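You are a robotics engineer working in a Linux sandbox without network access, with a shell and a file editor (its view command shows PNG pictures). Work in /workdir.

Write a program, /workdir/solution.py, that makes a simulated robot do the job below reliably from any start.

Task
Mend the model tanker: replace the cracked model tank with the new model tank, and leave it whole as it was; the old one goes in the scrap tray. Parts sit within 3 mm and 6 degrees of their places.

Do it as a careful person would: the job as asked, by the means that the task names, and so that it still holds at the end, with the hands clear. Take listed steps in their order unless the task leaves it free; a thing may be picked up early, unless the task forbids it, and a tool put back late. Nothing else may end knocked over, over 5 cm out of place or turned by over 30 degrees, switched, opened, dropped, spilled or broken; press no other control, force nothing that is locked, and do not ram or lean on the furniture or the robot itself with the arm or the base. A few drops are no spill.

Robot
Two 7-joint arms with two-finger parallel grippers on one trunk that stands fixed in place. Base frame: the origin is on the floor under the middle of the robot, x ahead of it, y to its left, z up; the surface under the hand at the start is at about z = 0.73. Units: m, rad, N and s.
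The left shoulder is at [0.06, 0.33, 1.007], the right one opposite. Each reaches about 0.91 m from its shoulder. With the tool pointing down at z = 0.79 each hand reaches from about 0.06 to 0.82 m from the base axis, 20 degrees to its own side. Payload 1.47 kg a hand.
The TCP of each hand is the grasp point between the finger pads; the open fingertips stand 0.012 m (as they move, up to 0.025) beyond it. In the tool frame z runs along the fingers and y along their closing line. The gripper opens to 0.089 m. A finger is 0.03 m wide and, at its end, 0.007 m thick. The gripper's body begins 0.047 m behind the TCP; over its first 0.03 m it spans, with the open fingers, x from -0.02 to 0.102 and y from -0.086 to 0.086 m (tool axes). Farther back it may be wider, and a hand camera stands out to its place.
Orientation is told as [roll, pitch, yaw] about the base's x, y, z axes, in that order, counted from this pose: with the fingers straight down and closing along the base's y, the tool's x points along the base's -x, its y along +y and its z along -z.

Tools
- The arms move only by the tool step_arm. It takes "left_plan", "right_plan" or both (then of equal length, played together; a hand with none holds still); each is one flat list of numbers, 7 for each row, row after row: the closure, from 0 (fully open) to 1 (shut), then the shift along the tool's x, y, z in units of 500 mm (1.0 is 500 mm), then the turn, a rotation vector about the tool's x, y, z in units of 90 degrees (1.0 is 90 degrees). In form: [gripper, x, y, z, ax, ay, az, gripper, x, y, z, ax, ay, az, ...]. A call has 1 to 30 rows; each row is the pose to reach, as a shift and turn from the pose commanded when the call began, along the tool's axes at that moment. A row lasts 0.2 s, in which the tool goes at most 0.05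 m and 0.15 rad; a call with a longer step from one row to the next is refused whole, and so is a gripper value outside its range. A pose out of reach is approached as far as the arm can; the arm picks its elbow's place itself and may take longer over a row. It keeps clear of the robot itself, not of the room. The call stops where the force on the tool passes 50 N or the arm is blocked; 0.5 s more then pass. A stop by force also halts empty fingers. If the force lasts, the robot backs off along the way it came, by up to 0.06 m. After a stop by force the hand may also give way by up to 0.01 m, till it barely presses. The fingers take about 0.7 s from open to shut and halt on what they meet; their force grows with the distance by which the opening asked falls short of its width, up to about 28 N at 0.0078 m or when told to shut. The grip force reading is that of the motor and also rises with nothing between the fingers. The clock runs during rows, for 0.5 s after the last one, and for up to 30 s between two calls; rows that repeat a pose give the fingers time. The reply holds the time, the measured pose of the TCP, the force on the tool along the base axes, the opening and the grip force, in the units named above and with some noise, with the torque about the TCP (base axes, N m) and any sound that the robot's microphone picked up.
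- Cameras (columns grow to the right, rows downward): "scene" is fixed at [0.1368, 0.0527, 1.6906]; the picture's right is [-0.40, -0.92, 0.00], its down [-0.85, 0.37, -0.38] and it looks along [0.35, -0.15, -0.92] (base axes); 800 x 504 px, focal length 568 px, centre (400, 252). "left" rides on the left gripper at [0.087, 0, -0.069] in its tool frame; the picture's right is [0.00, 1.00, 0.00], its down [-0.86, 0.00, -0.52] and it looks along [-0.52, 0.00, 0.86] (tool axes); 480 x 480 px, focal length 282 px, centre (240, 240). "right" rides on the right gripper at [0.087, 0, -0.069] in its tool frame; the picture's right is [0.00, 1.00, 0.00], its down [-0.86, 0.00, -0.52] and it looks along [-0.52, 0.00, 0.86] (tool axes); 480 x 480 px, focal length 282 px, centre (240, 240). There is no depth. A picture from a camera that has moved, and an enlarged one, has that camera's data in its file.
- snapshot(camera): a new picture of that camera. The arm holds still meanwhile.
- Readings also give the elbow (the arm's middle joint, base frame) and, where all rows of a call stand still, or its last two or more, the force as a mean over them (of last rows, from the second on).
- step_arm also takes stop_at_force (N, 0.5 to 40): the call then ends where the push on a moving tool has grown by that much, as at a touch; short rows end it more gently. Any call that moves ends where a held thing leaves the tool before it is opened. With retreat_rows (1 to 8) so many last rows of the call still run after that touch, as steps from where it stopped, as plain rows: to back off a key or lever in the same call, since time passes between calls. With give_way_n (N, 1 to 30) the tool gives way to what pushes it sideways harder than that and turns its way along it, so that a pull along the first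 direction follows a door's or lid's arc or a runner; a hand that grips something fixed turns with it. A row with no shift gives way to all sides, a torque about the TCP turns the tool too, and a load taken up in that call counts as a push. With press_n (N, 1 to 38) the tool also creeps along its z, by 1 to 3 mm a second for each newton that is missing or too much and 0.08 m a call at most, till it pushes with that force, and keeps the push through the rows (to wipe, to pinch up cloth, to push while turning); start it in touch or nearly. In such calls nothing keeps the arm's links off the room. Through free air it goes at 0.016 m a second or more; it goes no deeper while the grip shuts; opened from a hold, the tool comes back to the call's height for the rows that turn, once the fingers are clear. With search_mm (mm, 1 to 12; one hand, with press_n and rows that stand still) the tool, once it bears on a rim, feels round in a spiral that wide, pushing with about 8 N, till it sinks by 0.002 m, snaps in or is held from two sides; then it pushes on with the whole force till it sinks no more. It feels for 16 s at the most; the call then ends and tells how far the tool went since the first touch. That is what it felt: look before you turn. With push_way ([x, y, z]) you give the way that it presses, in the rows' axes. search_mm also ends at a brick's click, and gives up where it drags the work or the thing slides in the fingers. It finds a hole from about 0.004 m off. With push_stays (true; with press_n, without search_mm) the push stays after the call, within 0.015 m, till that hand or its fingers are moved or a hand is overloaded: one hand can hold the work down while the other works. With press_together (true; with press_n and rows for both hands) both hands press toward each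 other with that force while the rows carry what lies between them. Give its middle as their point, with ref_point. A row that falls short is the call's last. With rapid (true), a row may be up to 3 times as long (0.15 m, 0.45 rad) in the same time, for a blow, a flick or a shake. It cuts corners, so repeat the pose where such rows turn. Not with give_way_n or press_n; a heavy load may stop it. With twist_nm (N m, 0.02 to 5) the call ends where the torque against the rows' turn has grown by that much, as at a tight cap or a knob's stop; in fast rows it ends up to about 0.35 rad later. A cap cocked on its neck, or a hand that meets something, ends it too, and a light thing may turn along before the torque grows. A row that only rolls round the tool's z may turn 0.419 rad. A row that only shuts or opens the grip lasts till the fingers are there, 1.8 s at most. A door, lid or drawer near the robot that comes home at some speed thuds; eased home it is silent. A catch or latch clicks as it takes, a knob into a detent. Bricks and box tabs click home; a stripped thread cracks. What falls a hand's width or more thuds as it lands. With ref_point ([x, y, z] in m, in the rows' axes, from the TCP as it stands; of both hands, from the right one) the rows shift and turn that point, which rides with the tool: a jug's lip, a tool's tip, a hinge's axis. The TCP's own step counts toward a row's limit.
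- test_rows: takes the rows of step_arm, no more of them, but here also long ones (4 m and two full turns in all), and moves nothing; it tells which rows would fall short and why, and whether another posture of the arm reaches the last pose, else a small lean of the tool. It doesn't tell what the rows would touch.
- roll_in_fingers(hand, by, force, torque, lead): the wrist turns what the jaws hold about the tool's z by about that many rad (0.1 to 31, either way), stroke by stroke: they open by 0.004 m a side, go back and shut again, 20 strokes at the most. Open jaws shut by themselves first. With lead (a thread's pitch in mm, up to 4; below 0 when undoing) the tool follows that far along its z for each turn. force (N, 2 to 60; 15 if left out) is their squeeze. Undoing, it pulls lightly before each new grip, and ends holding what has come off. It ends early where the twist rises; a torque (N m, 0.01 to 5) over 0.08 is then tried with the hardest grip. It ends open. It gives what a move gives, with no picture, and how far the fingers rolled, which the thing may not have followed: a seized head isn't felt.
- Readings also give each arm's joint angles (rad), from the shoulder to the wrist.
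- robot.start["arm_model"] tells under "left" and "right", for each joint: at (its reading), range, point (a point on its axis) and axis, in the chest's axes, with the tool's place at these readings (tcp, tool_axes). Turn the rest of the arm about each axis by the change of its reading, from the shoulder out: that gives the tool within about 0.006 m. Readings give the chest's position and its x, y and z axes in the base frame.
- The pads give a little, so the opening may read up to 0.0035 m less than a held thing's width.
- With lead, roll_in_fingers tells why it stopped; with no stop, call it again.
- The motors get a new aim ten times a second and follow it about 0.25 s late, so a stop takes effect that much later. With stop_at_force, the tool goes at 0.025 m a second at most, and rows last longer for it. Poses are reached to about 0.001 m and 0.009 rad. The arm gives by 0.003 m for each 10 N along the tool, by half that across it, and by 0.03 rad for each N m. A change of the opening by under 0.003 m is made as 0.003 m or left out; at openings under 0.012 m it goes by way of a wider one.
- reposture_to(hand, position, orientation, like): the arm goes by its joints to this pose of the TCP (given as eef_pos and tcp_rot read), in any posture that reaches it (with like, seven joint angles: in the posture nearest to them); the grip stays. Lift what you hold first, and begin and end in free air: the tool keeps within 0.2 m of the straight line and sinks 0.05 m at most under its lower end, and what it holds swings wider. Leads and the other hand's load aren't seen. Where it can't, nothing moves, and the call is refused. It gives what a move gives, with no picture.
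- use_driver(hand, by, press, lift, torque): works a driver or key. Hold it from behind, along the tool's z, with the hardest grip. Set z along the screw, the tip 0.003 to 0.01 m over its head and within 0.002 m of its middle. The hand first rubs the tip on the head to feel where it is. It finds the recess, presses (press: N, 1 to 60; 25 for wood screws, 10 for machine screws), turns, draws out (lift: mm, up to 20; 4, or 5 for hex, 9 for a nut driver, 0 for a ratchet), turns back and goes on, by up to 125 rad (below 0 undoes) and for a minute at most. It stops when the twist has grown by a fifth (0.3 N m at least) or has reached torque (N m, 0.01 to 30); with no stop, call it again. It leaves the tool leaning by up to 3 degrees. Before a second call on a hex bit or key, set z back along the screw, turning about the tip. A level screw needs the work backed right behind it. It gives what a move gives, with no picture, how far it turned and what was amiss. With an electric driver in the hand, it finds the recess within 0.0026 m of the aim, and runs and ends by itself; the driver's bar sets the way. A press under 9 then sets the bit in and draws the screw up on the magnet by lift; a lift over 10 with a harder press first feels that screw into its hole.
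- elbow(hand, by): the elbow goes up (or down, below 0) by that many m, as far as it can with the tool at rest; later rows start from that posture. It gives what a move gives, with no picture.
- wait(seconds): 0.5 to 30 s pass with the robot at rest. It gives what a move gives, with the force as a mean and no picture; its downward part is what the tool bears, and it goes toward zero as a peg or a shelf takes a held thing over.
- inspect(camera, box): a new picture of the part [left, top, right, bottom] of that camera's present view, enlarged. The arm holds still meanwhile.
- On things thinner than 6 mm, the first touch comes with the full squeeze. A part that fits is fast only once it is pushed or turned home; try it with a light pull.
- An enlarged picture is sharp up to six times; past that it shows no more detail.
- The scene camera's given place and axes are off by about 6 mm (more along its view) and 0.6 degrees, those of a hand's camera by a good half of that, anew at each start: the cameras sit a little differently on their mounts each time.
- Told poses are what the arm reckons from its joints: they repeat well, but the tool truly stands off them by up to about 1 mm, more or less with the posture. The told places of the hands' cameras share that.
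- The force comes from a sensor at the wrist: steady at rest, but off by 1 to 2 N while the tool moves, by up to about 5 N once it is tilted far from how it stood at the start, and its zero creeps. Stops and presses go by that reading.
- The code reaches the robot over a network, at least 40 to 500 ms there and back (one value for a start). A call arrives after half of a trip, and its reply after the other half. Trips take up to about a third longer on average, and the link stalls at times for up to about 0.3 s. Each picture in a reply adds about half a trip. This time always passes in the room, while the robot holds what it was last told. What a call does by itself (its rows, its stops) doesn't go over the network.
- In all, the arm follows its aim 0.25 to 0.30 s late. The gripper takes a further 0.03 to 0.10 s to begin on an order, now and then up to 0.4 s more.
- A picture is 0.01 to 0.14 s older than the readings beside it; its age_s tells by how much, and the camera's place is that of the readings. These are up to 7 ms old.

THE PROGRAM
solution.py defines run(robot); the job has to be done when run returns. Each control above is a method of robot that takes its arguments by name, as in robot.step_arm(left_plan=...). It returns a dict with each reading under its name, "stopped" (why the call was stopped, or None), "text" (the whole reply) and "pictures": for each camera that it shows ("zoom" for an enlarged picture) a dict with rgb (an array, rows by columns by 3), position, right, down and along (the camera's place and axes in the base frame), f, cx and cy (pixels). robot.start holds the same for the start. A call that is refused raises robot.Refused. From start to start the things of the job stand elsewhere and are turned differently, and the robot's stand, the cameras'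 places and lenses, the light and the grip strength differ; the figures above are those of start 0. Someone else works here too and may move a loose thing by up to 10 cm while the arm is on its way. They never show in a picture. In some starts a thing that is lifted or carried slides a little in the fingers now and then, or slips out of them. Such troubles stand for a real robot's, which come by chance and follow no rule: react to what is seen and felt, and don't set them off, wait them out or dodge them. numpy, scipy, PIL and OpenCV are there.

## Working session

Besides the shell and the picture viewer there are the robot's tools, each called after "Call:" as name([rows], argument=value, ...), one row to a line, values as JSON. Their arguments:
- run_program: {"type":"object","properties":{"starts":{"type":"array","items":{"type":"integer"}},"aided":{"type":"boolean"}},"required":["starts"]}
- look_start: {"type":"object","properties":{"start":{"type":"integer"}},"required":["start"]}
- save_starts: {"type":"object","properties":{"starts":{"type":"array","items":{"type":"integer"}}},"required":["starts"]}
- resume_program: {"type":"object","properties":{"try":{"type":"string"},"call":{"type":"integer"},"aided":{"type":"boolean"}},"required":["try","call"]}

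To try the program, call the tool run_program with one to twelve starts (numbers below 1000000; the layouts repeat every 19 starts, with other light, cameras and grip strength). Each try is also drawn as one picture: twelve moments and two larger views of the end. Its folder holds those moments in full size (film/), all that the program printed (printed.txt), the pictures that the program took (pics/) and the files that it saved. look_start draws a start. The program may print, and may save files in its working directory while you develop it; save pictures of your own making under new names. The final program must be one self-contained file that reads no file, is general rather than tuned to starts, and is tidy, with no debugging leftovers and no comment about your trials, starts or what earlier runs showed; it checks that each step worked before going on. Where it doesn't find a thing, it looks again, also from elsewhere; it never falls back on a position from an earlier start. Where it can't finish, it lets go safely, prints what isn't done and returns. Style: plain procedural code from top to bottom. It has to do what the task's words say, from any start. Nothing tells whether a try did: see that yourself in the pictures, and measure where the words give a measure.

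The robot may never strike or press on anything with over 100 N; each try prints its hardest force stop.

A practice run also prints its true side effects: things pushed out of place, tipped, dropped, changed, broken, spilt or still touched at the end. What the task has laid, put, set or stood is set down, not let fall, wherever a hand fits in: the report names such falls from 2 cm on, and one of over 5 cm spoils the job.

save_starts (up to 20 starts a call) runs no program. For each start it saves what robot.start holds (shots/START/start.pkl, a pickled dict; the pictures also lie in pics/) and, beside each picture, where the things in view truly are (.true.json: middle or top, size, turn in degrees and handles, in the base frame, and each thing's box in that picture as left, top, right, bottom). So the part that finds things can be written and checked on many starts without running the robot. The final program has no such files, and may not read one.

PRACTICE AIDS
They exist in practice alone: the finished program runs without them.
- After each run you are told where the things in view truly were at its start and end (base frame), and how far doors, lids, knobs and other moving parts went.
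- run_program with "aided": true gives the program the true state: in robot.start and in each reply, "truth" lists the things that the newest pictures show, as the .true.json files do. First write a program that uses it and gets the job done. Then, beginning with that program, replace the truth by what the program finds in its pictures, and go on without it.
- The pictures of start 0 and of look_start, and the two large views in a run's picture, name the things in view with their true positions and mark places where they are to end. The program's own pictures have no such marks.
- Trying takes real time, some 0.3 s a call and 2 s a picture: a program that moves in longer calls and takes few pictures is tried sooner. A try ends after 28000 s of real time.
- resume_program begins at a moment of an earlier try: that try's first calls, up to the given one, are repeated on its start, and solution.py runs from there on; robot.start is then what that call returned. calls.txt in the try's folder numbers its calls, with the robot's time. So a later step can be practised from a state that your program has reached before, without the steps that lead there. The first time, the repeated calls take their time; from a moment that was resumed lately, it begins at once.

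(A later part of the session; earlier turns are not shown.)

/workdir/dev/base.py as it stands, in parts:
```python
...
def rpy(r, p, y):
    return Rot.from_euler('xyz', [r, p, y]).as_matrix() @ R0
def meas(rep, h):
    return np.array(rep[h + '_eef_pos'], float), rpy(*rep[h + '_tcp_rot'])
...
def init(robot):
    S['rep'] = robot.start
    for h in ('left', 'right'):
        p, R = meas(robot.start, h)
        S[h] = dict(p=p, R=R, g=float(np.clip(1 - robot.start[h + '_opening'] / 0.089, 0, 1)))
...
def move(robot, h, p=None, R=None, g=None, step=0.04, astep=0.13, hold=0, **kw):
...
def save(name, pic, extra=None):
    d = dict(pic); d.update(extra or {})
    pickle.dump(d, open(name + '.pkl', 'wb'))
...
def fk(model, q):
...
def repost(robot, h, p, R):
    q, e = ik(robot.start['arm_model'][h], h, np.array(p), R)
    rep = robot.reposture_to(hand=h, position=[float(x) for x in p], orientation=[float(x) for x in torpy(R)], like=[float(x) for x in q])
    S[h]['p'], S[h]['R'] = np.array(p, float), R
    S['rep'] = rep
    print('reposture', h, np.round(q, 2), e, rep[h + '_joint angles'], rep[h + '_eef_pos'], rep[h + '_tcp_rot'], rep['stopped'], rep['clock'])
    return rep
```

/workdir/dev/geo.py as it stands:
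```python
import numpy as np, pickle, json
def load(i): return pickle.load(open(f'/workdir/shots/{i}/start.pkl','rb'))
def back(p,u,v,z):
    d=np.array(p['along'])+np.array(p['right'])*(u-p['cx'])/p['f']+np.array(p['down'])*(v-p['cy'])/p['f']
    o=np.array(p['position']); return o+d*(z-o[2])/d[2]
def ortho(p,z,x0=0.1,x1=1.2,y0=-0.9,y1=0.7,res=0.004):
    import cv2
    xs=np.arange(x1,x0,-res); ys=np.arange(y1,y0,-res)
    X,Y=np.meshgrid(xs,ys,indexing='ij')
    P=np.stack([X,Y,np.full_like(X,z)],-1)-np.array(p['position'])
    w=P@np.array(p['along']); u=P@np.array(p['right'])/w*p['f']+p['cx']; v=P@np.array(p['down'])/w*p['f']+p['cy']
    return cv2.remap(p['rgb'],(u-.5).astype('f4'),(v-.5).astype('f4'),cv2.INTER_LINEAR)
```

View /workdir/v/a.png

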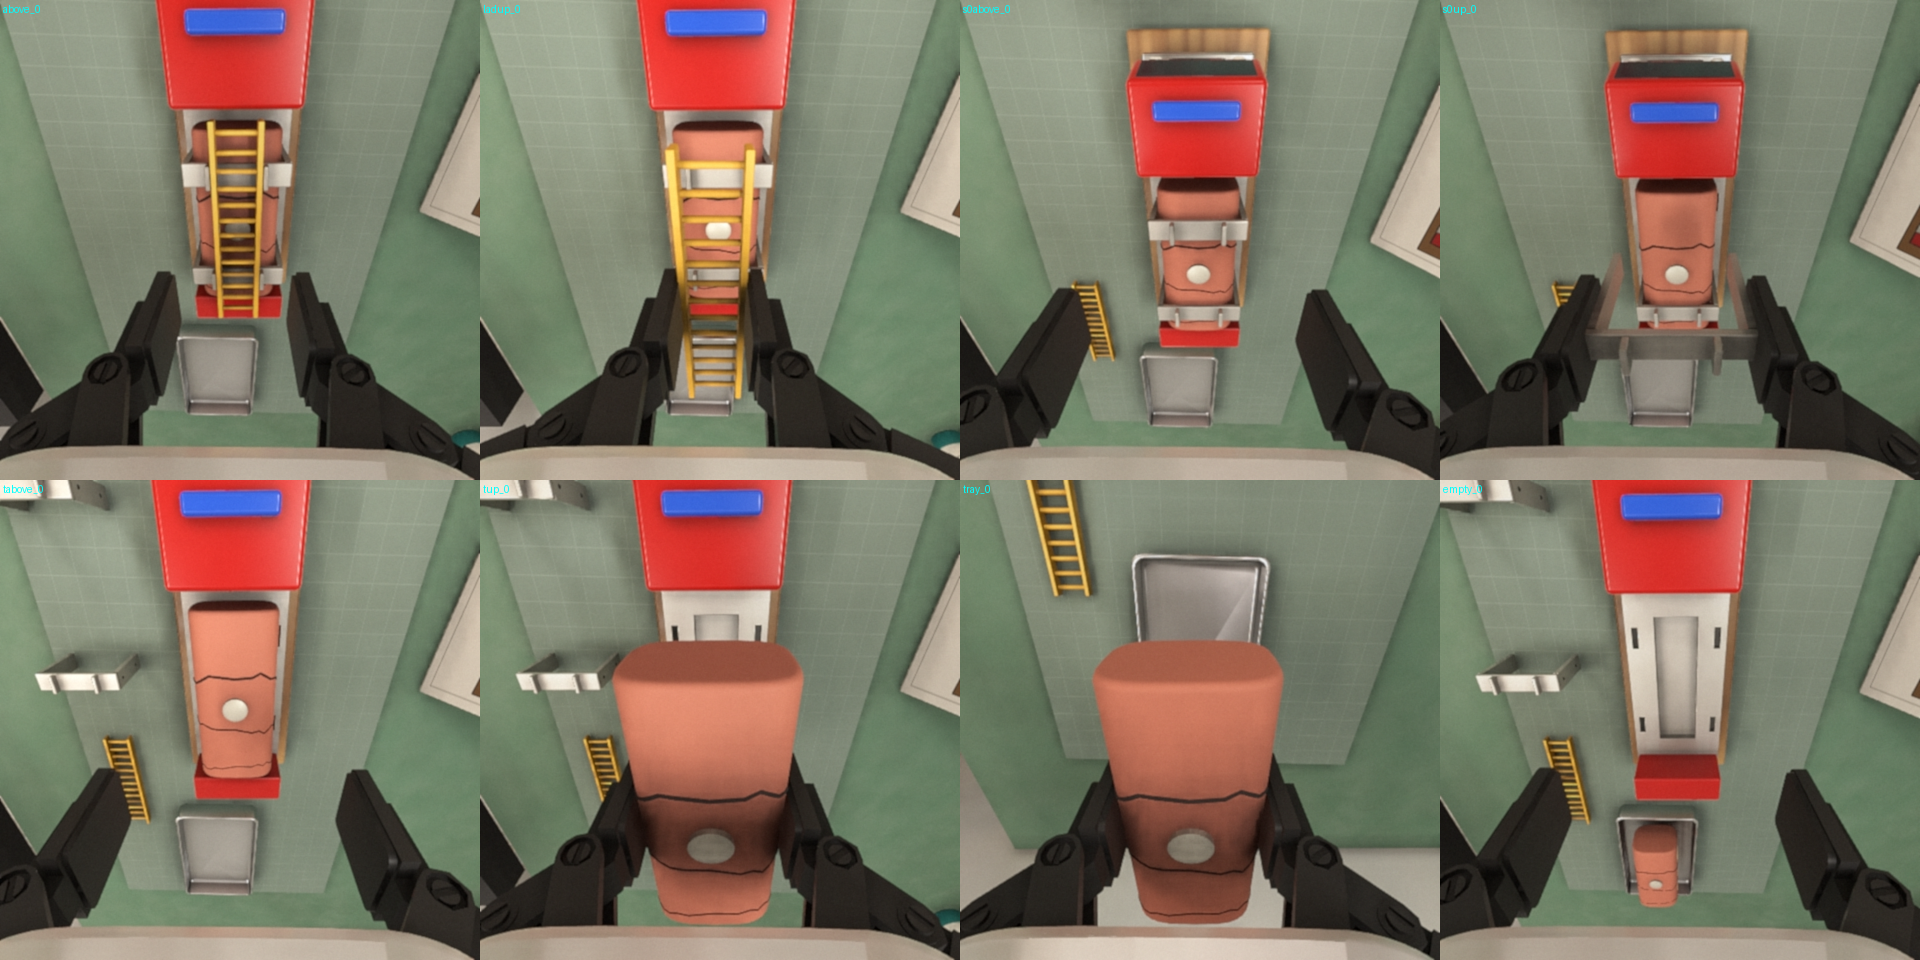

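View /workdir/v/b.png

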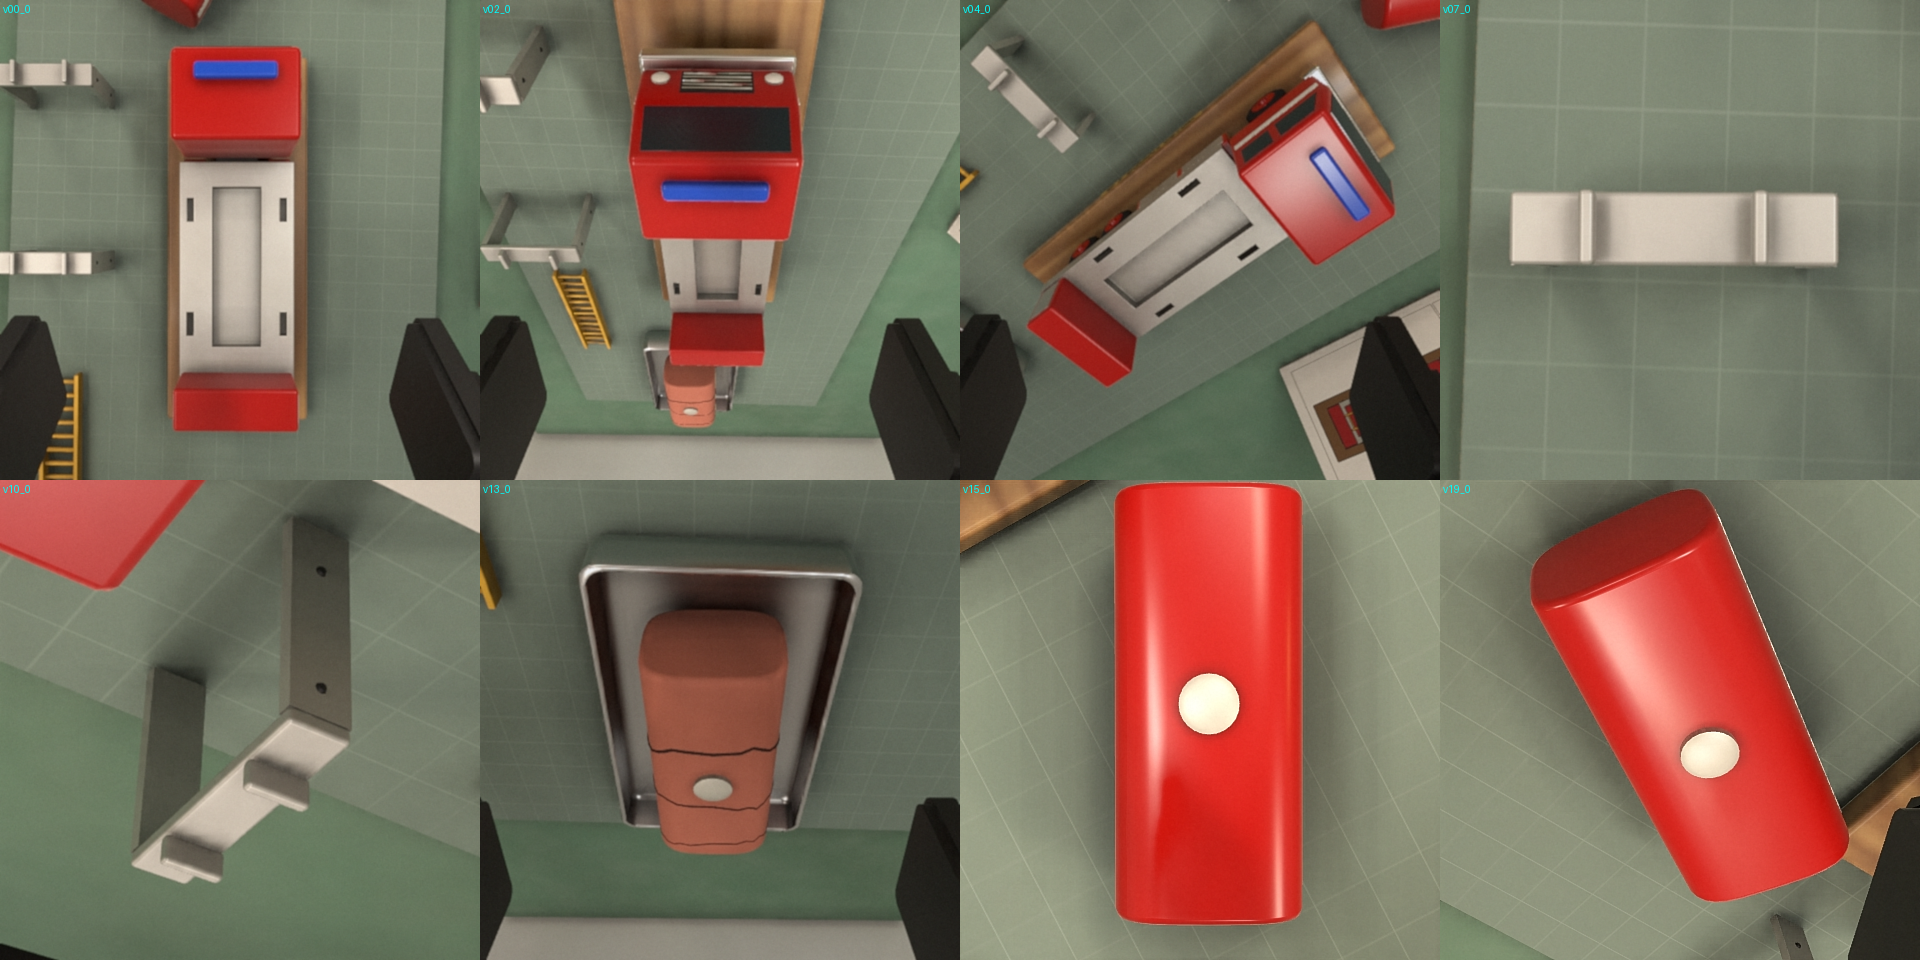

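```bash
cd /workdir; cat > dev/t0.py <<'E'
import sys; sys.path.insert(0,'dev')
from geo import *; from base import *
np.set_printoptions(precision=4, suppress=True, linewidth=200)
s=load(0); print(s.keys()); m=s['arm_model']['right']
for k in m: print(k, np.array(m[k]))
for h in ('left','right'):
    p,R,pts,ax=fk(s['arm_model'][h],np.zeros(7)); print(h,p,R,pts,ax,sep='\n')
for i in range(0,38):
    s=load(i); t=json.load(open(f'shots/{i}/pics/000_scene.true.json'))['things']
    b=[x for x in t if 'board' in x['name']]
    out=[]
    for h in ('left','right'):
        p,R=meas(s,h); c=s['pictures'][h]
        out+=[np.round(R.T@(np.array(c['position'])-p)*1000,1), np.round(R.T@np.array(c['along']),3), round(c['f'],1), c['cx'],c['cy']]
    print(i, b[0]['centre'] if b else None, b[0]['size'] if b else None, b[0]['yaw'] if b else None, s['chest position'], *out)
E
python dev/t0.py; grep -h -i "pop\|stopped s" runs/006_*/printed.txt | cut -c1-250 | head -20
```

```text
dict_keys(['stopped', 'text', 'clock', 'left_eef_pos', 'left_tcp_rot', 'left_wrist_force', 'left_ft_torque', 'left_opening', 'left_grip_force', 'left_joint angles', 'left_elbow', 'right_eef_pos', 'right_tcp_rot', 'right_wrist_force', 'right_ft_torque', 'right_opening', 'right_grip_force', 'right_joint angles', 'right_elbow', 'chest position', 'chest axes', 'pictures', 'arm_model'])
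at [ 1.4692 -0.3536 -0.8797  2.0286 -0.2772  1.3526 -2.4588]
range [[-3.0543  3.0543]
 [-2.0246  2.0595]
 [-3.0543  3.0543]
 [-0.0524  3.1591]
 [-3.0543  3.0543]
 [-1.6581  3.1067]
 [-3.0543  3.0543]]
point [[ 0.06   -0.33    0.    ]
 [ 0.06   -0.33    0.    ]
 [ 0.0497 -0.4309  0.2749]
 [ 0.0931 -0.4038  0.2865]
 [ 0.3785 -0.1991  0.285 ]
 [ 0.3785 -0.1991  0.285 ]
 [ 0.4374 -0.1512  0.188 ]]
axis [[ 0.      0.      1.    ]
 [-0.9949  0.1013  0.    ]
 [-0.0351 -0.3445  0.9381]
 [-0.5609  0.7837  0.2668]
 [ 0.7574  0.6159 -0.2167]
 [-0.631   0.7758 -0.0004]
 [ 0.0001 -0.0004 -1.    ]]
slides [False False False False False False False]
tcp [ 0.4374 -0.1512  0.0382]
tool_axes [[-1.      0.     -0.0001]
 [ 0.      1.     -0.0004]
 [ 0.0001 -0.0004 -1.    ]]
left
[-0.0409  0.3301  1.8893]
[[-1.     -0.0001  0.0002]
 [ 0.0001 -1.      0.0001]
 [ 0.0002  0.0001  1.    ]]
[[ 0.06    0.33    1.007 ]
 [ 0.06    0.33    1.007 ]
 [ 0.06    0.33    1.3   ]
 [ 0.1125  0.33    1.3   ]
 [ 0.035   0.33    1.6425]
 [ 0.035   0.33    1.6425]
 [-0.0409  0.33    1.7395]]
[[ 0.      0.     -1.    ]
 [ 0.      1.      0.    ]
 [-0.0001  0.     -1.    ]
 [ 0.0001  1.     -0.    ]
 [-0.0001  0.     -1.    ]
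 [ 0.0001  1.     -0.    ]
 [-0.0002 -0.0001 -1.    ]]
right
[-0.0409 -0.33    1.8894]
[[-1.      0.0001 -0.    ]
 [-0.0001 -1.      0.0001]
 [-0.      0.0001  1.    ]]
[[ 0.06   -0.33    1.007 ]
 [ 0.06   -0.33    1.007 ]
 [ 0.06   -0.33    1.3   ]
 [ 0.1125 -0.33    1.3   ]
 [ 0.0351 -0.33    1.6426]
 [ 0.0351 -0.33    1.6426]
 [-0.0409 -0.33    1.7396]]
[[ 0.      0.      1.    ]
 [-0.0001  1.      0.    ]
 [-0.      0.      1.    ]
 [-0.0001  1.     -0.    ]
 [ 0.0001  0.0001  1.    ]
 [-0.      1.     -0.0001]
 [-0.      0.0001  1.    ]]
0 [0.501, -0.019, 0.739] [0.76, 0.32, 0.018] -91.0 [0.0001, 0.0, 1.007] [ 86.5   0.6 -69.7] [-0.516  0.001  0.857] 282.1 240.0 240.0 [ 86.3   0.1 -69.2] [-0.515  0.001  0.857] 282.1 240.0 240.0
1 [0.575, -0.068, 0.739] [0.76, 0.32, 0.018] -91.0 [0.0, -0.0001, 1.007] [ 86.1  -0.5 -69.8] [-0.517  0.     0.856] 282.1 240.0 240.0 [ 86.6  -0.5 -69.3] [-0.517  0.     0.856] 282.1 240.0 240.0
2 [0.519, 0.03, 0.739] [0.76, 0.32, 0.018] -91.0 [0.0, -0.0, 1.0069] [ 87.2   0.5 -69.9] [-0.514 -0.001  0.858] 282.1 240.0 240.0 [ 86.6   0.3 -69.3] [-0.515 -0.     0.858] 282.1 240.0 240.0
3 [0.51, 0.068, 0.739] [0.76, 0.32, 0.018] -97.0 [0.0, -0.0001, 1.0069] [ 87.1   0.1 -69.5] [-0.518 -0.     0.856] 282.1 240.0 240.0 [ 87.1   0.5 -69.4] [-0.517 -0.001  0.856] 282.1 240.0 240.0
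4 [0.508, -0.057, 0.739] [0.76, 0.32, 0.018] -93.0 [-0.0001, -0.0001, 1.0068] [ 86.5   0.6 -69.4] [-0.517 -0.001  0.856] 282.1 240.0 240.0 [ 86.   -0.4 -69.4] [-0.517  0.001  0.856] 282.1 240.0 240.0
5 [0.555, 0.011, 0.739] [0.76, 0.32, 0.018] -92.0 [0.0, 0.0001, 1.007] [ 86.5   0.3 -69.6] [-0.518 -0.001  0.855] 282.1 240.0 240.0 [ 86.1  -0.3 -69.5] [-0.518 -0.     0.855] 282.1 240.0 240.0
6 [0.644, 0.007, 0.739] [0.76, 0.32, 0.018] -89.0 [0.0, 0.0001, 1.0068] [ 86.6   0.3 -69.5] [-0.517 -0.001  0.856] 282.1 240.0 240.0 [ 86.2   0.2 -69.3] [-0.516  0.     0.856] 282.1 240.0 240.0
7 None None None [0.0, 0.0001, 1.007] [ 86.3   0.1 -69.6] [-0.517 -0.001  0.856] 282.1 240.0 240.0 [ 86.9  -0.2 -69.1] [-0.517 -0.001  0.856] 282.1 240.0 240.0
8 [0.559, -0.142, 0.739] [0.76, 0.32, 0.018] -87.0 [0.0001, 0.0, 1.0069] [ 86.8  -0.3 -69.6] [-0.517  0.     0.856] 282.1 240.0 240.0 [ 87.2   0.2 -69.2] [-0.517  0.     0.856] 282.1 240.0 240.0
9 [0.524, -0.032, 0.739] [0.76, 0.32, 0.018] -86.0 [-0.0001, -0.0, 1.007] [ 86.3   0.5 -70.1] [-0.518 -0.     0.856] 282.1 240.0 240.0 [ 86.2  -0.2 -69.4] [-0.517 -0.001  0.856] 282.1 240.0 240.0
10 [0.467, 0.027, 0.739] [0.76, 0.32, 0.018] -91.0 [0.0001, -0.0001, 1.0069] [ 86.7   0.4 -69.4] [-0.517 -0.     0.856] 282.1 240.0 240.0 [ 86.3   0.6 -69.5] [-0.516 -0.001  0.857] 282.1 240.0 240.0
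11 [0.563, 0.014, 0.739] [0.76, 0.32, 0.018] -88.0 [0.0002, 0.0001, 1.007] [ 86.7   0.3 -69.6] [-0.517  0.001  0.856] 282.1 240.0 240.0 [ 86.3  -0.3 -69.5] [-0.516  0.001  0.856] 282.1 240.0 240.0
12 [0.703, -0.124, 0.739] [0.76, 0.32, 0.018] -90.0 [0.0, -0.0001, 1.007] [ 86.4  -0.4 -69.8] [-0.517 -0.001  0.856] 282.1 240.0 240.0 [ 87.1  -0.3 -69.2] [-0.518 -0.001  0.855] 282.1 240.0 240.0
13 [0.53, -0.044, 0.739] [0.76, 0.32, 0.018] -92.0 [0.0001, -0.0001, 1.0072] [ 87.   -0.3 -69.9] [-0.517  0.001  0.856] 282.1 240.0 240.0 [ 86.9   0.5 -69.2] [-0.518 -0.001  0.856] 282.1 240.0 240.0
14 [0.577, -0.003, 0.739] [0.76, 0.32, 0.018] -94.0 [-0.0, 0.0002, 1.0072] [ 85.4   0.3 -67.8] [-0.516  0.     0.857] 282.1 240.0 240.0 [ 86.4   0.2 -69.2] [-0.516 -0.     0.856] 282.1 240.0 240.0
15 [0.565, -0.021, 0.739] [0.76, 0.32, 0.018] -89.0 [-0.0001, 0.0002, 1.0069] [ 86.4   0.6 -69.8] [-0.518  0.002  0.856] 282.1 240.0 240.0 [ 86.8  -0.  -69. ] [-0.517  0.001  0.856] 282.1 240.0 240.0
16 [0.511, -0.047, 0.739] [0.76, 0.32, 0.018] -89.0 [0.0, 0.0001, 1.0072] [ 86.9   0.  -69.7] [-0.516  0.001  0.857] 282.1 240.0 240.0 [ 86.9   0.5 -69.4] [-0.515 -0.     0.857] 282.1 240.0 240.0
17 [0.664, -0.002, 0.739] [0.76, 0.32, 0.018] -84.0 [-0.0001, 0.0001, 1.0068] [ 85.9  -0.1 -69.5] [-0.518 -0.001  0.855] 282.1 240.0 240.0 [ 86.4  -0.6 -69. ] [-0.517 -0.001  0.856] 282.1 240.0 240.0
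18 [0.508, -0.089, 0.739] [0.76, 0.32, 0.018] -87.0 [-0.0001, 0.0, 1.0072] [ 86.3   0.5 -69.8] [-0.518  0.001  0.855] 282.1 240.0 240.0 [ 86.5  -0.4 -69.3] [-0.518 -0.     0.855] 282.1 240.0 240.0
19 [0.501, -0.019, 0.739] [0.76, 0.32, 0.018] -91.0 [-0.0, -0.0, 1.0071] [ 86.3   0.3 -69.9] [-0.516 -0.     0.857] 282.1 240.0 240.0 [ 85.8  -0.2 -69.4] [-0.515 -0.001  0.857] 282.1 240.0 240.0
20 [0.575, -0.068, 0.739] [0.76, 0.32, 0.018] -91.0 [-0.0001, -0.0002, 1.0069] [ 86.2  -0.2 -69.3] [-0.518 -0.001  0.855] 282.1 240.0 240.0 [ 86.7  -0.8 -69.6] [-0.518 -0.001  0.855] 282.1 240.0 240.0
21 [0.519, 0.03, 0.739] [0.76, 0.32, 0.018] -91.0 [-0.0, 0.0001, 1.0069] [ 86.1   0.4 -69.8] [-0.517  0.001  0.856] 282.1 240.0 240.0 [ 86.2  -0.2 -68.9] [-0.519  0.     0.855] 282.1 240.0 240.0
22 [0.51, 0.068, 0.739] [0.76, 0.32, 0.018] -97.0 [0.0, -0.0002, 1.0071] [ 87.3  -0.5 -70. ] [-0.518  0.     0.855] 282.1 240.0 240.0 [ 87.5   0.2 -69.3] [-0.517  0.     0.856] 282.1 240.0 240.0
23 [0.508, -0.057, 0.739] [0.76, 0.32, 0.018] -93.0 [0.0001, -0.0001, 1.0069] [ 86.4  -0.5 -69.7] [-0.517  0.001  0.856] 282.1 240.0 240.0 [ 87.4  -0.5 -69.2] [-0.518  0.001  0.856] 282.1 240.0 240.0
24 [0.555, 0.011, 0.739] [0.76, 0.32, 0.018] -92.0 [0.0, -0.0001, 1.007] [ 86.3   0.6 -70. ] [-0.517  0.001  0.856] 282.1 240.0 240.0 [ 86.3  -0.1 -69.2] [-0.518  0.     0.855] 282.1 240.0 240.0
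25 [0.644, 0.008, 0.739] [0.76, 0.32, 0.018] -89.0 [0.0001, 0.0, 1.0069] [ 85.9  -0.  -69.9] [-0.516 -0.001  0.857] 282.1 240.0 240.0 [ 86.4  -0.6 -69.4] [-0.516 -0.001  0.856] 282.1 240.0 240.0
26 [0.64, -0.087, 0.739] [0.76, 0.32, 0.018] -88.0 [0.0001, 0.0001, 1.007] [ 86.8  -0.2 -70. ] [-0.516  0.     0.857] 282.1 240.0 240.0 [ 87.2  -0.2 -69.3] [-0.517  0.002  0.856] 282.1 240.0 240.0
27 [0.559, -0.142, 0.739] [0.76, 0.32, 0.018] -87.0 [0.0001, 0.0001, 1.0071] [ 86.    0.3 -69.6] [-0.518  0.     0.856] 282.1 240.0 240.0 [ 86.2  -0.  -69.3] [-0.517 -0.     0.856] 282.1 240.0 240.0
28 [0.524, -0.032, 0.739] [0.76, 0.32, 0.018] -86.0 [0.0, 0.0001, 1.007] [ 86.7   0.1 -69.8] [-0.515 -0.     0.857] 282.1 240.0 240.0 [ 86.3   0.3 -69.2] [-0.516 -0.     0.856] 282.1 240.0 240.0
29 [0.467, 0.027, 0.739] [0.76, 0.32, 0.018] -91.0 [-0.0001, 0.0, 1.0071] [ 87.2   0.4 -69.9] [-0.518 -0.001  0.855] 282.1 240.0 240.0 [ 86.7   0.4 -69.4] [-0.518 -0.001  0.856] 282.1 240.0 240.0
30 [0.563, 0.014, 0.739] [0.76, 0.32, 0.018] -88.0 [0.0001, -0.0002, 1.0069] [ 87.    0.6 -70. ] [-0.516 -0.002  0.856] 282.1 240.0 240.0 [ 86.6   0.6 -69.4] [-0.517 -0.002  0.856] 282.1 240.0 240.0
31 [0.703, -0.124, 0.739] [0.76, 0.32, 0.018] -90.0 [-0.0, -0.0001, 1.0069] [ 86.9   0.5 -69.5] [-0.518 -0.     0.855] 282.1 240.0 240.0 [ 86.6   0.5 -69.4] [-0.516 -0.     0.856] 282.1 240.0 240.0
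32 [0.53, -0.044, 0.739] [0.76, 0.32, 0.018] -92.0 [-0.0, -0.0, 1.007] [ 86.2   0.1 -69.9] [-0.516  0.001  0.856] 282.1 240.0 240.0 [ 86.2  -0.3 -69.2] [-0.516  0.001  0.857] 282.1 240.0 240.0
33 [0.577, -0.003, 0.739] [0.76, 0.32, 0.018] -94.0 [-0.0001, 0.0001, 1.0071] [ 86.8   0.3 -69.7] [-0.516  0.001  0.857] 282.1 240.0 240.0 [ 86.1  -0.1 -68.4] [-0.517 -0.001  0.856] 282.1 240.0 240.0
34 [0.565, -0.021, 0.739] [0.76, 0.32, 0.018] -89.0 [-0.0001, 0.0001, 1.0069] [ 86.1   0.7 -70. ] [-0.517 -0.001  0.856] 282.1 240.0 240.0 [ 86.3  -0.5 -69.3] [-0.517  0.     0.856] 282.1 240.0 240.0
35 [0.511, -0.047, 0.739] [0.76, 0.32, 0.018] -89.0 [0.0001, 0.0001, 1.0071] [ 85.7  -0.3 -69. ] [-0.516  0.001  0.856] 282.1 240.0 240.0 [ 86.3  -0.5 -69.6] [-0.516  0.     0.857] 282.1 240.0 240.0
36 [0.664, -0.002, 0.739] [0.76, 0.32, 0.018] -84.0 [0.0, -0.0, 1.0069] [ 86.2   0.2 -69.9] [-0.516 -0.002  0.856] 282.1 240.0 240.0 [ 86.   -0.4 -69.4] [-0.516 -0.002  0.857] 282.1 240.0 240.0
37 [0.508, -0.089, 0.739] [0.76, 0.32, 0.018] -87.0 [0.0, 0.0001, 1.007] [ 87.   -0.5 -69.8] [-0.518  0.002  0.855] 282.1 240.0 240.0 [ 86.9   0.3 -69.4] [-0.517  0.001  0.856] 282.1 240.0 240.0
up 1.5 dz 1.3 [0.5408, -0.0687] [0.0, -0.7, 0.3] [-0.04, -0.05, -0.02] [0.542, -0.014, 0.79] 0  ['heard: pop']
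up 2.5 dz 2.3 [0.5945, -0.1018] [0.1, -0.1, -0.3] [0.02, 0.02, -0.01] [0.59, -0.049, 0.79] 0  ['heard: pop']
up 3.0 dz 1.9 [0.4972, -0.0958] [0.3, -1.2, 0.1] [-0.08, -0.07, -0.02] [0.505, -0.042, 0.79] 0  ['heard: pop']
```

```bash
cd /workdir; python - <<'E'
from PIL import Image
M=Image.new('RGB',(2000,1260))
for k in range(19):
    M.paste(Image.open(f'shots/{k+19}/pics/000_scene.png').resize((500,315)),((k%4)*500,(k//4)*252)) if 0 else None
M=Image.new('RGB',(2000,1008))
for k in range(19):
    M.paste(Image.open(f'shots/{k+19}/pics/000_scene.png').resize((400,252)),((k%5)*400,(k//5)*252))
M.save('v/a.png')
E
```

```text
(no output)
```

View /workdir/v/a.png

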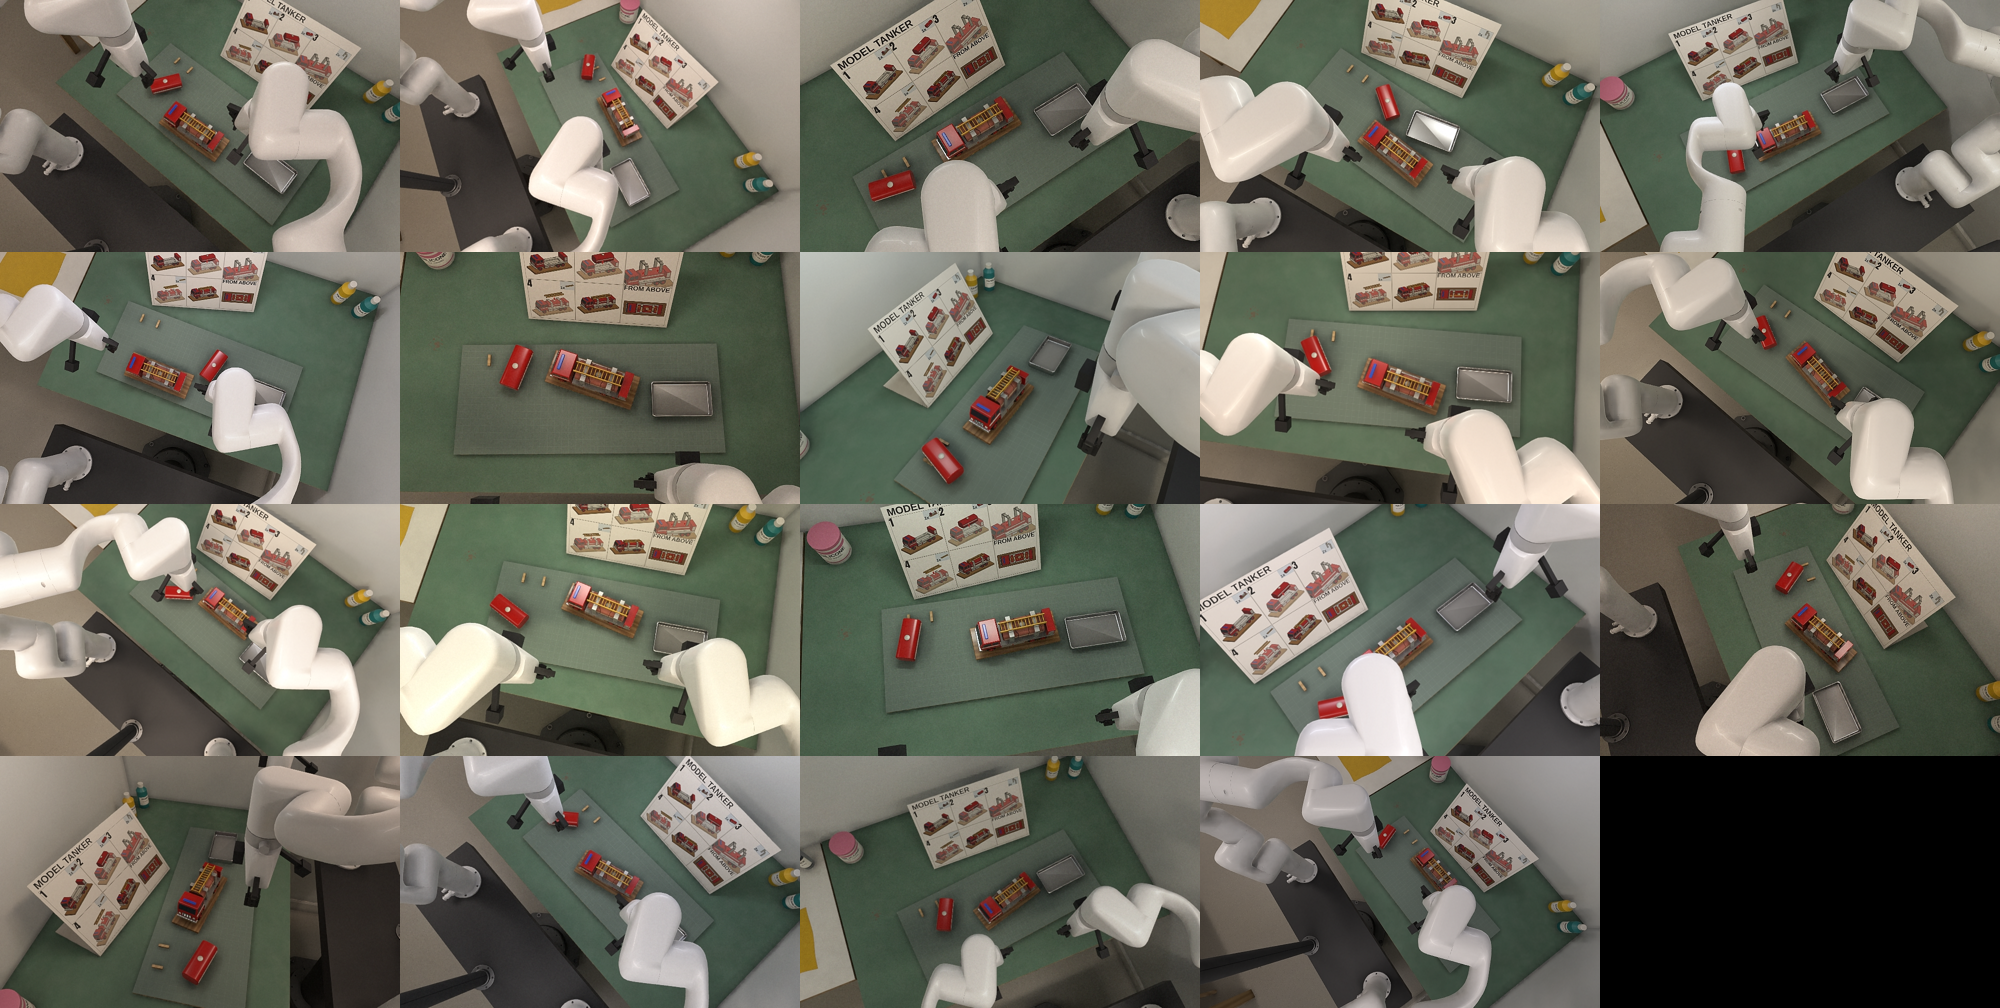

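```bash
cd /workdir; cat dev/base.py > solution.py; cat >> solution.py <<'E'
import io, contextlib
def q(robot, h, *a, **k):
    with contextlib.redirect_stdout(io.StringIO()):
        return move(robot, h, *a, **k)
def run(robot):
    init(robot); h = 'right'
    repost(robot, 'left', [0.33, 0.38, 1.05], rpy(0, 0, 1.0))
    R = rpy(0, 0, -1.58)
    repost(robot, 'right', [0.42, -0.1, 1.0], R)
    base = np.array([0.541, -0.032, 0.92])
    q(robot, h, base, R)
    ax = -R[:, 0]; ay = R[:, 1]
    M = np.array([0.08655, 0, -0.0695])
    k = 0
    for dx, dy, dz in [(0,0,0),(0,0,0),(.2,0,0),(.4,0,0),(.6,0,0),(.8,0,0),(1,0,0),(.8,0,0),(.6,0,0),(.4,0,0),(0,0,0),(0,.3,0),(0,.6,0),(0,.9,0),(0,.6,0),(0,.3,0),(0,0,0),(0,0,-4),(0,0,-8),(.3,0,-12),(.3,.3,-16),(0,.3,-20),(0,0,-24),(0,0,-20),(0,0,-24),(0,.5,-20),(0,.5,-24),(.5,.5,-20),(.5,.5,-24)]:
        t = base + (ax * dx + ay * dy + np.array([0, 0, dz])) / 1000
        rep = q(robot, h, t, R)
        sn = robot.snapshot(camera=h); c = sn['pictures'][h]
        Rc = np.c_[c['right'], c['down'], c['along']]; Rm = np.c_[[0, 1, 0], [-0.856, 0, -0.517], [-0.517, 0, 0.856]]
        Rt = Rc @ Rm.T; pc = np.array(c['position']) - Rt @ M
        e = np.array(rep[h + '_eef_pos']) - t; e2 = pc - t
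        f = lambda e: np.round([e @ ax * 1000, e @ ay * 1000, e[2] * 1000], 2)
        print((dx, dy, dz), 'eef-cmd', f(e), 'cam-cmd', f(e2), np.round(np.degrees(Rot.from_matrix(Rt @ R.T).as_rotvec()), 3), sn.get(h + '_eef_pos'), c.get('age_s'))
        save('m%02d' % k, c, dict(cmd=(t, R), opening=rep[h + '_opening'], tcp=meas(rep, h))); k += 1
    print(c['position'], c['right'], sn['text'])
E
```

```text
(no output)
```

Call:
run_program(starts=[13], aided=true)

```text
start 13: the program ran to its end; ended at 43 s after 61 calls; force stops 0; side effects: none; picture: runs/008_start13/film.png
truly, at the start (base frame, m): model tanker chassis middle [0.542, -0.014, 0.79], turned -91.0 degrees; new model tank middle [0.52, 0.2, 0.765], turned 61.0 degrees; tanker ladder middle [0.542, -0.032, 0.842], turned -91.0 degrees; model tank strap middle [0.542, 0.004, 0.814], turned -91.0 degrees; model tank strap middle [0.542, -0.068, 0.814], turned -91.0 degrees; cracked model tank middle [0.542, -0.032, 0.81], turned -91.0 degrees; scrap tin top [0.51, -0.303, 0.743], turned -92.0 degrees; scrap tray middle [0.51, -0.303, 0.751], turned -92.0 degrees; tanker project board middle [0.53, -0.044, 0.739], turned -92.0 degrees
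truly, at the end (base frame, m): model tanker chassis middle [0.542, -0.014, 0.79], turned -91.0 degrees; new model tank middle [0.52, 0.2, 0.765], turned 61.0 degrees; tanker ladder middle [0.542, -0.032, 0.842], turned -91.0 degrees; model tank strap middle [0.542, 0.004, 0.814], turned -91.0 degrees; model tank strap middle [0.542, -0.068, 0.814], turned -91.0 degrees; cracked model tank middle [0.542, -0.032, 0.81], turned -91.0 degrees; scrap tin top [0.51, -0.303, 0.743], turned -92.0 degrees; tanker project board middle [0.53, -0.044, 0.739], turned -92.0 degrees; scrap tray middle [0.51, -0.303, 0.751], turned -92.0 degrees; tanker leaflet middle [0.836, 0.134, 0.863], turned -95.0 degrees
-0.04  -0.039  0.007] None 0.019
(0.8, 0, 0) eef-cmd [-0.2   0.51  0.6 ] cam-cmd [-0.59  0.48  0.58] [-0.056 -0.023  0.031] None 0.027
(1, 0, 0) eef-cmd [-0.3   0.51  0.4 ] cam-cmd [-0.89  0.39  0.48] [-0.056 -0.022  0.036] None 0.042
(0.8, 0, 0) eef-cmd [-0.1   0.51  0.5 ] cam-cmd [-0.69  0.39  0.48] [-0.056 -0.022  0.036] None 0.019
(0.6, 0, 0) eef-cmd [0.1  0.51 0.5 ] cam-cmd [-0.49  0.39  0.48] [-0.056 -0.019  0.036] None 0.024
(0.4, 0, 0) eef-cmd [0.3  0.51 0.5 ] cam-cmd [-0.29  0.39  0.48] [-0.056 -0.019  0.036] None 0.028
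(0, 0, 0) eef-cmd [ 0.  -0.4  0.4] cam-cmd [-0.39 -0.47  0.18] [-0.052 -0.051  0.042] None 0.032
(0, 0.3, 0) eef-cmd [ 0.1 -0.6  0.5] cam-cmd [-0.39 -0.68  0.17] [-0.048 -0.053  0.036] None 0.033
(0, 0.6, 0) eef-cmd [-0.31  0.5   0.3 ] cam-cmd [-0.73  0.31  0.13] [-0.025 -0.063  0.023] None 0.037
(0, 0.9, 0) eef-cmd [-0.41 -0.    0.2 ] cam-cmd [-0.73 -0.09  0.03] [-0.025 -0.063  0.023] None 0.015
(0, 0.6, 0) eef-cmd [-0.41  0.4   0.2 ] cam-cmd [-0.73  0.21  0.03] [-0.025 -0.063  0.023] None 0.029
(0, 0.3, 0) eef-cmd [-0.31  0.7   0.2 ] cam-cmd [-0.73  0.51  0.03] [-0.025 -0.062  0.029] None 0.04
(0, 0, 0) eef-cmd [-0.1 -0.5  0.6] cam-cmd [-0.39 -0.7   0.06] [-0.041 -0.044  0.031] None 0.021
(0, 0, -4) eef-cmd [-0.1  0.1  0. ] cam-cmd [-0.41 -0.41 -0.05] [-0.031 -0.043  0.026] None 0.036
(0, 0, -8) eef-cmd [-0.   0.1 -0.2] cam-cmd [-0.58 -0.15 -0.22] [-0.057 -0.007  0.027] None 0.027
(0.3, 0, -12) eef-cmd [ 0.3  -0.09 -0.1 ] cam-cmd [-0.3  -0.21 -0.35] [-0.04  -0.041  0.024] None 0.028
(0.3, 0.3, -16) eef-cmd [ 0.  -0.4 -0.4] cam-cmd [-0.19 -0.52 -0.33] [-0.046 -0.014  0.035] None 0.029
(0, 0.3, -20) eef-cmd [ 0.3 -0.5 -0.3] cam-cmd [-0.1  -0.53 -0.33] [-0.044 -0.022  0.024] None 0.02
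(0, 0, -24) eef-cmd [ 0.3  0.  -0.3] cam-cmd [-0.39 -0.23 -0.13] [-0.046 -0.029  0.02 ] None 0.034
(0, 0, -20) eef-cmd [-0.1  0.2 -0.1] cam-cmd [-0.18  0.07 -0.53] [-0.053 -0.032  0.023] None 0.019
(0, 0, -24) eef-cmd [ 0.2  0.1 -0.5] cam-cmd [-0.49  0.07 -0.23] [-0.046 -0.028  0.026] None 0.03
(0, 0.5, -20) eef-cmd [ 0.2 -0.4  0. ] cam-cmd [-0.42 -0.63 -0.16] [-0.029 -0.04   0.017] None 0.021
(0, 0.5, -24) eef-cmd [ 0.1 -0.2 -0.4] cam-cmd [-0.3  -0.52 -0.64] [-0.041 -0.028  0.029] None 0.042
(0.5, 0.5, -20) eef-cmd [-0.3 -0.4  0.1] cam-cmd [-0.61 -0.73 -0.15] [-0.034 -0.045  0.012] None 0.023
(0.5, 0.5, -24) eef-cmd [-0.4 -0.4 -0.4] cam-cmd [-0.8  -0.6  -0.64] [-0.041 -0.034  0.04 ] None 0.037
[0.5416 0.0549 0.9648] [ 1.0e+00 -8.5e-03  6.0e-04] taken
```

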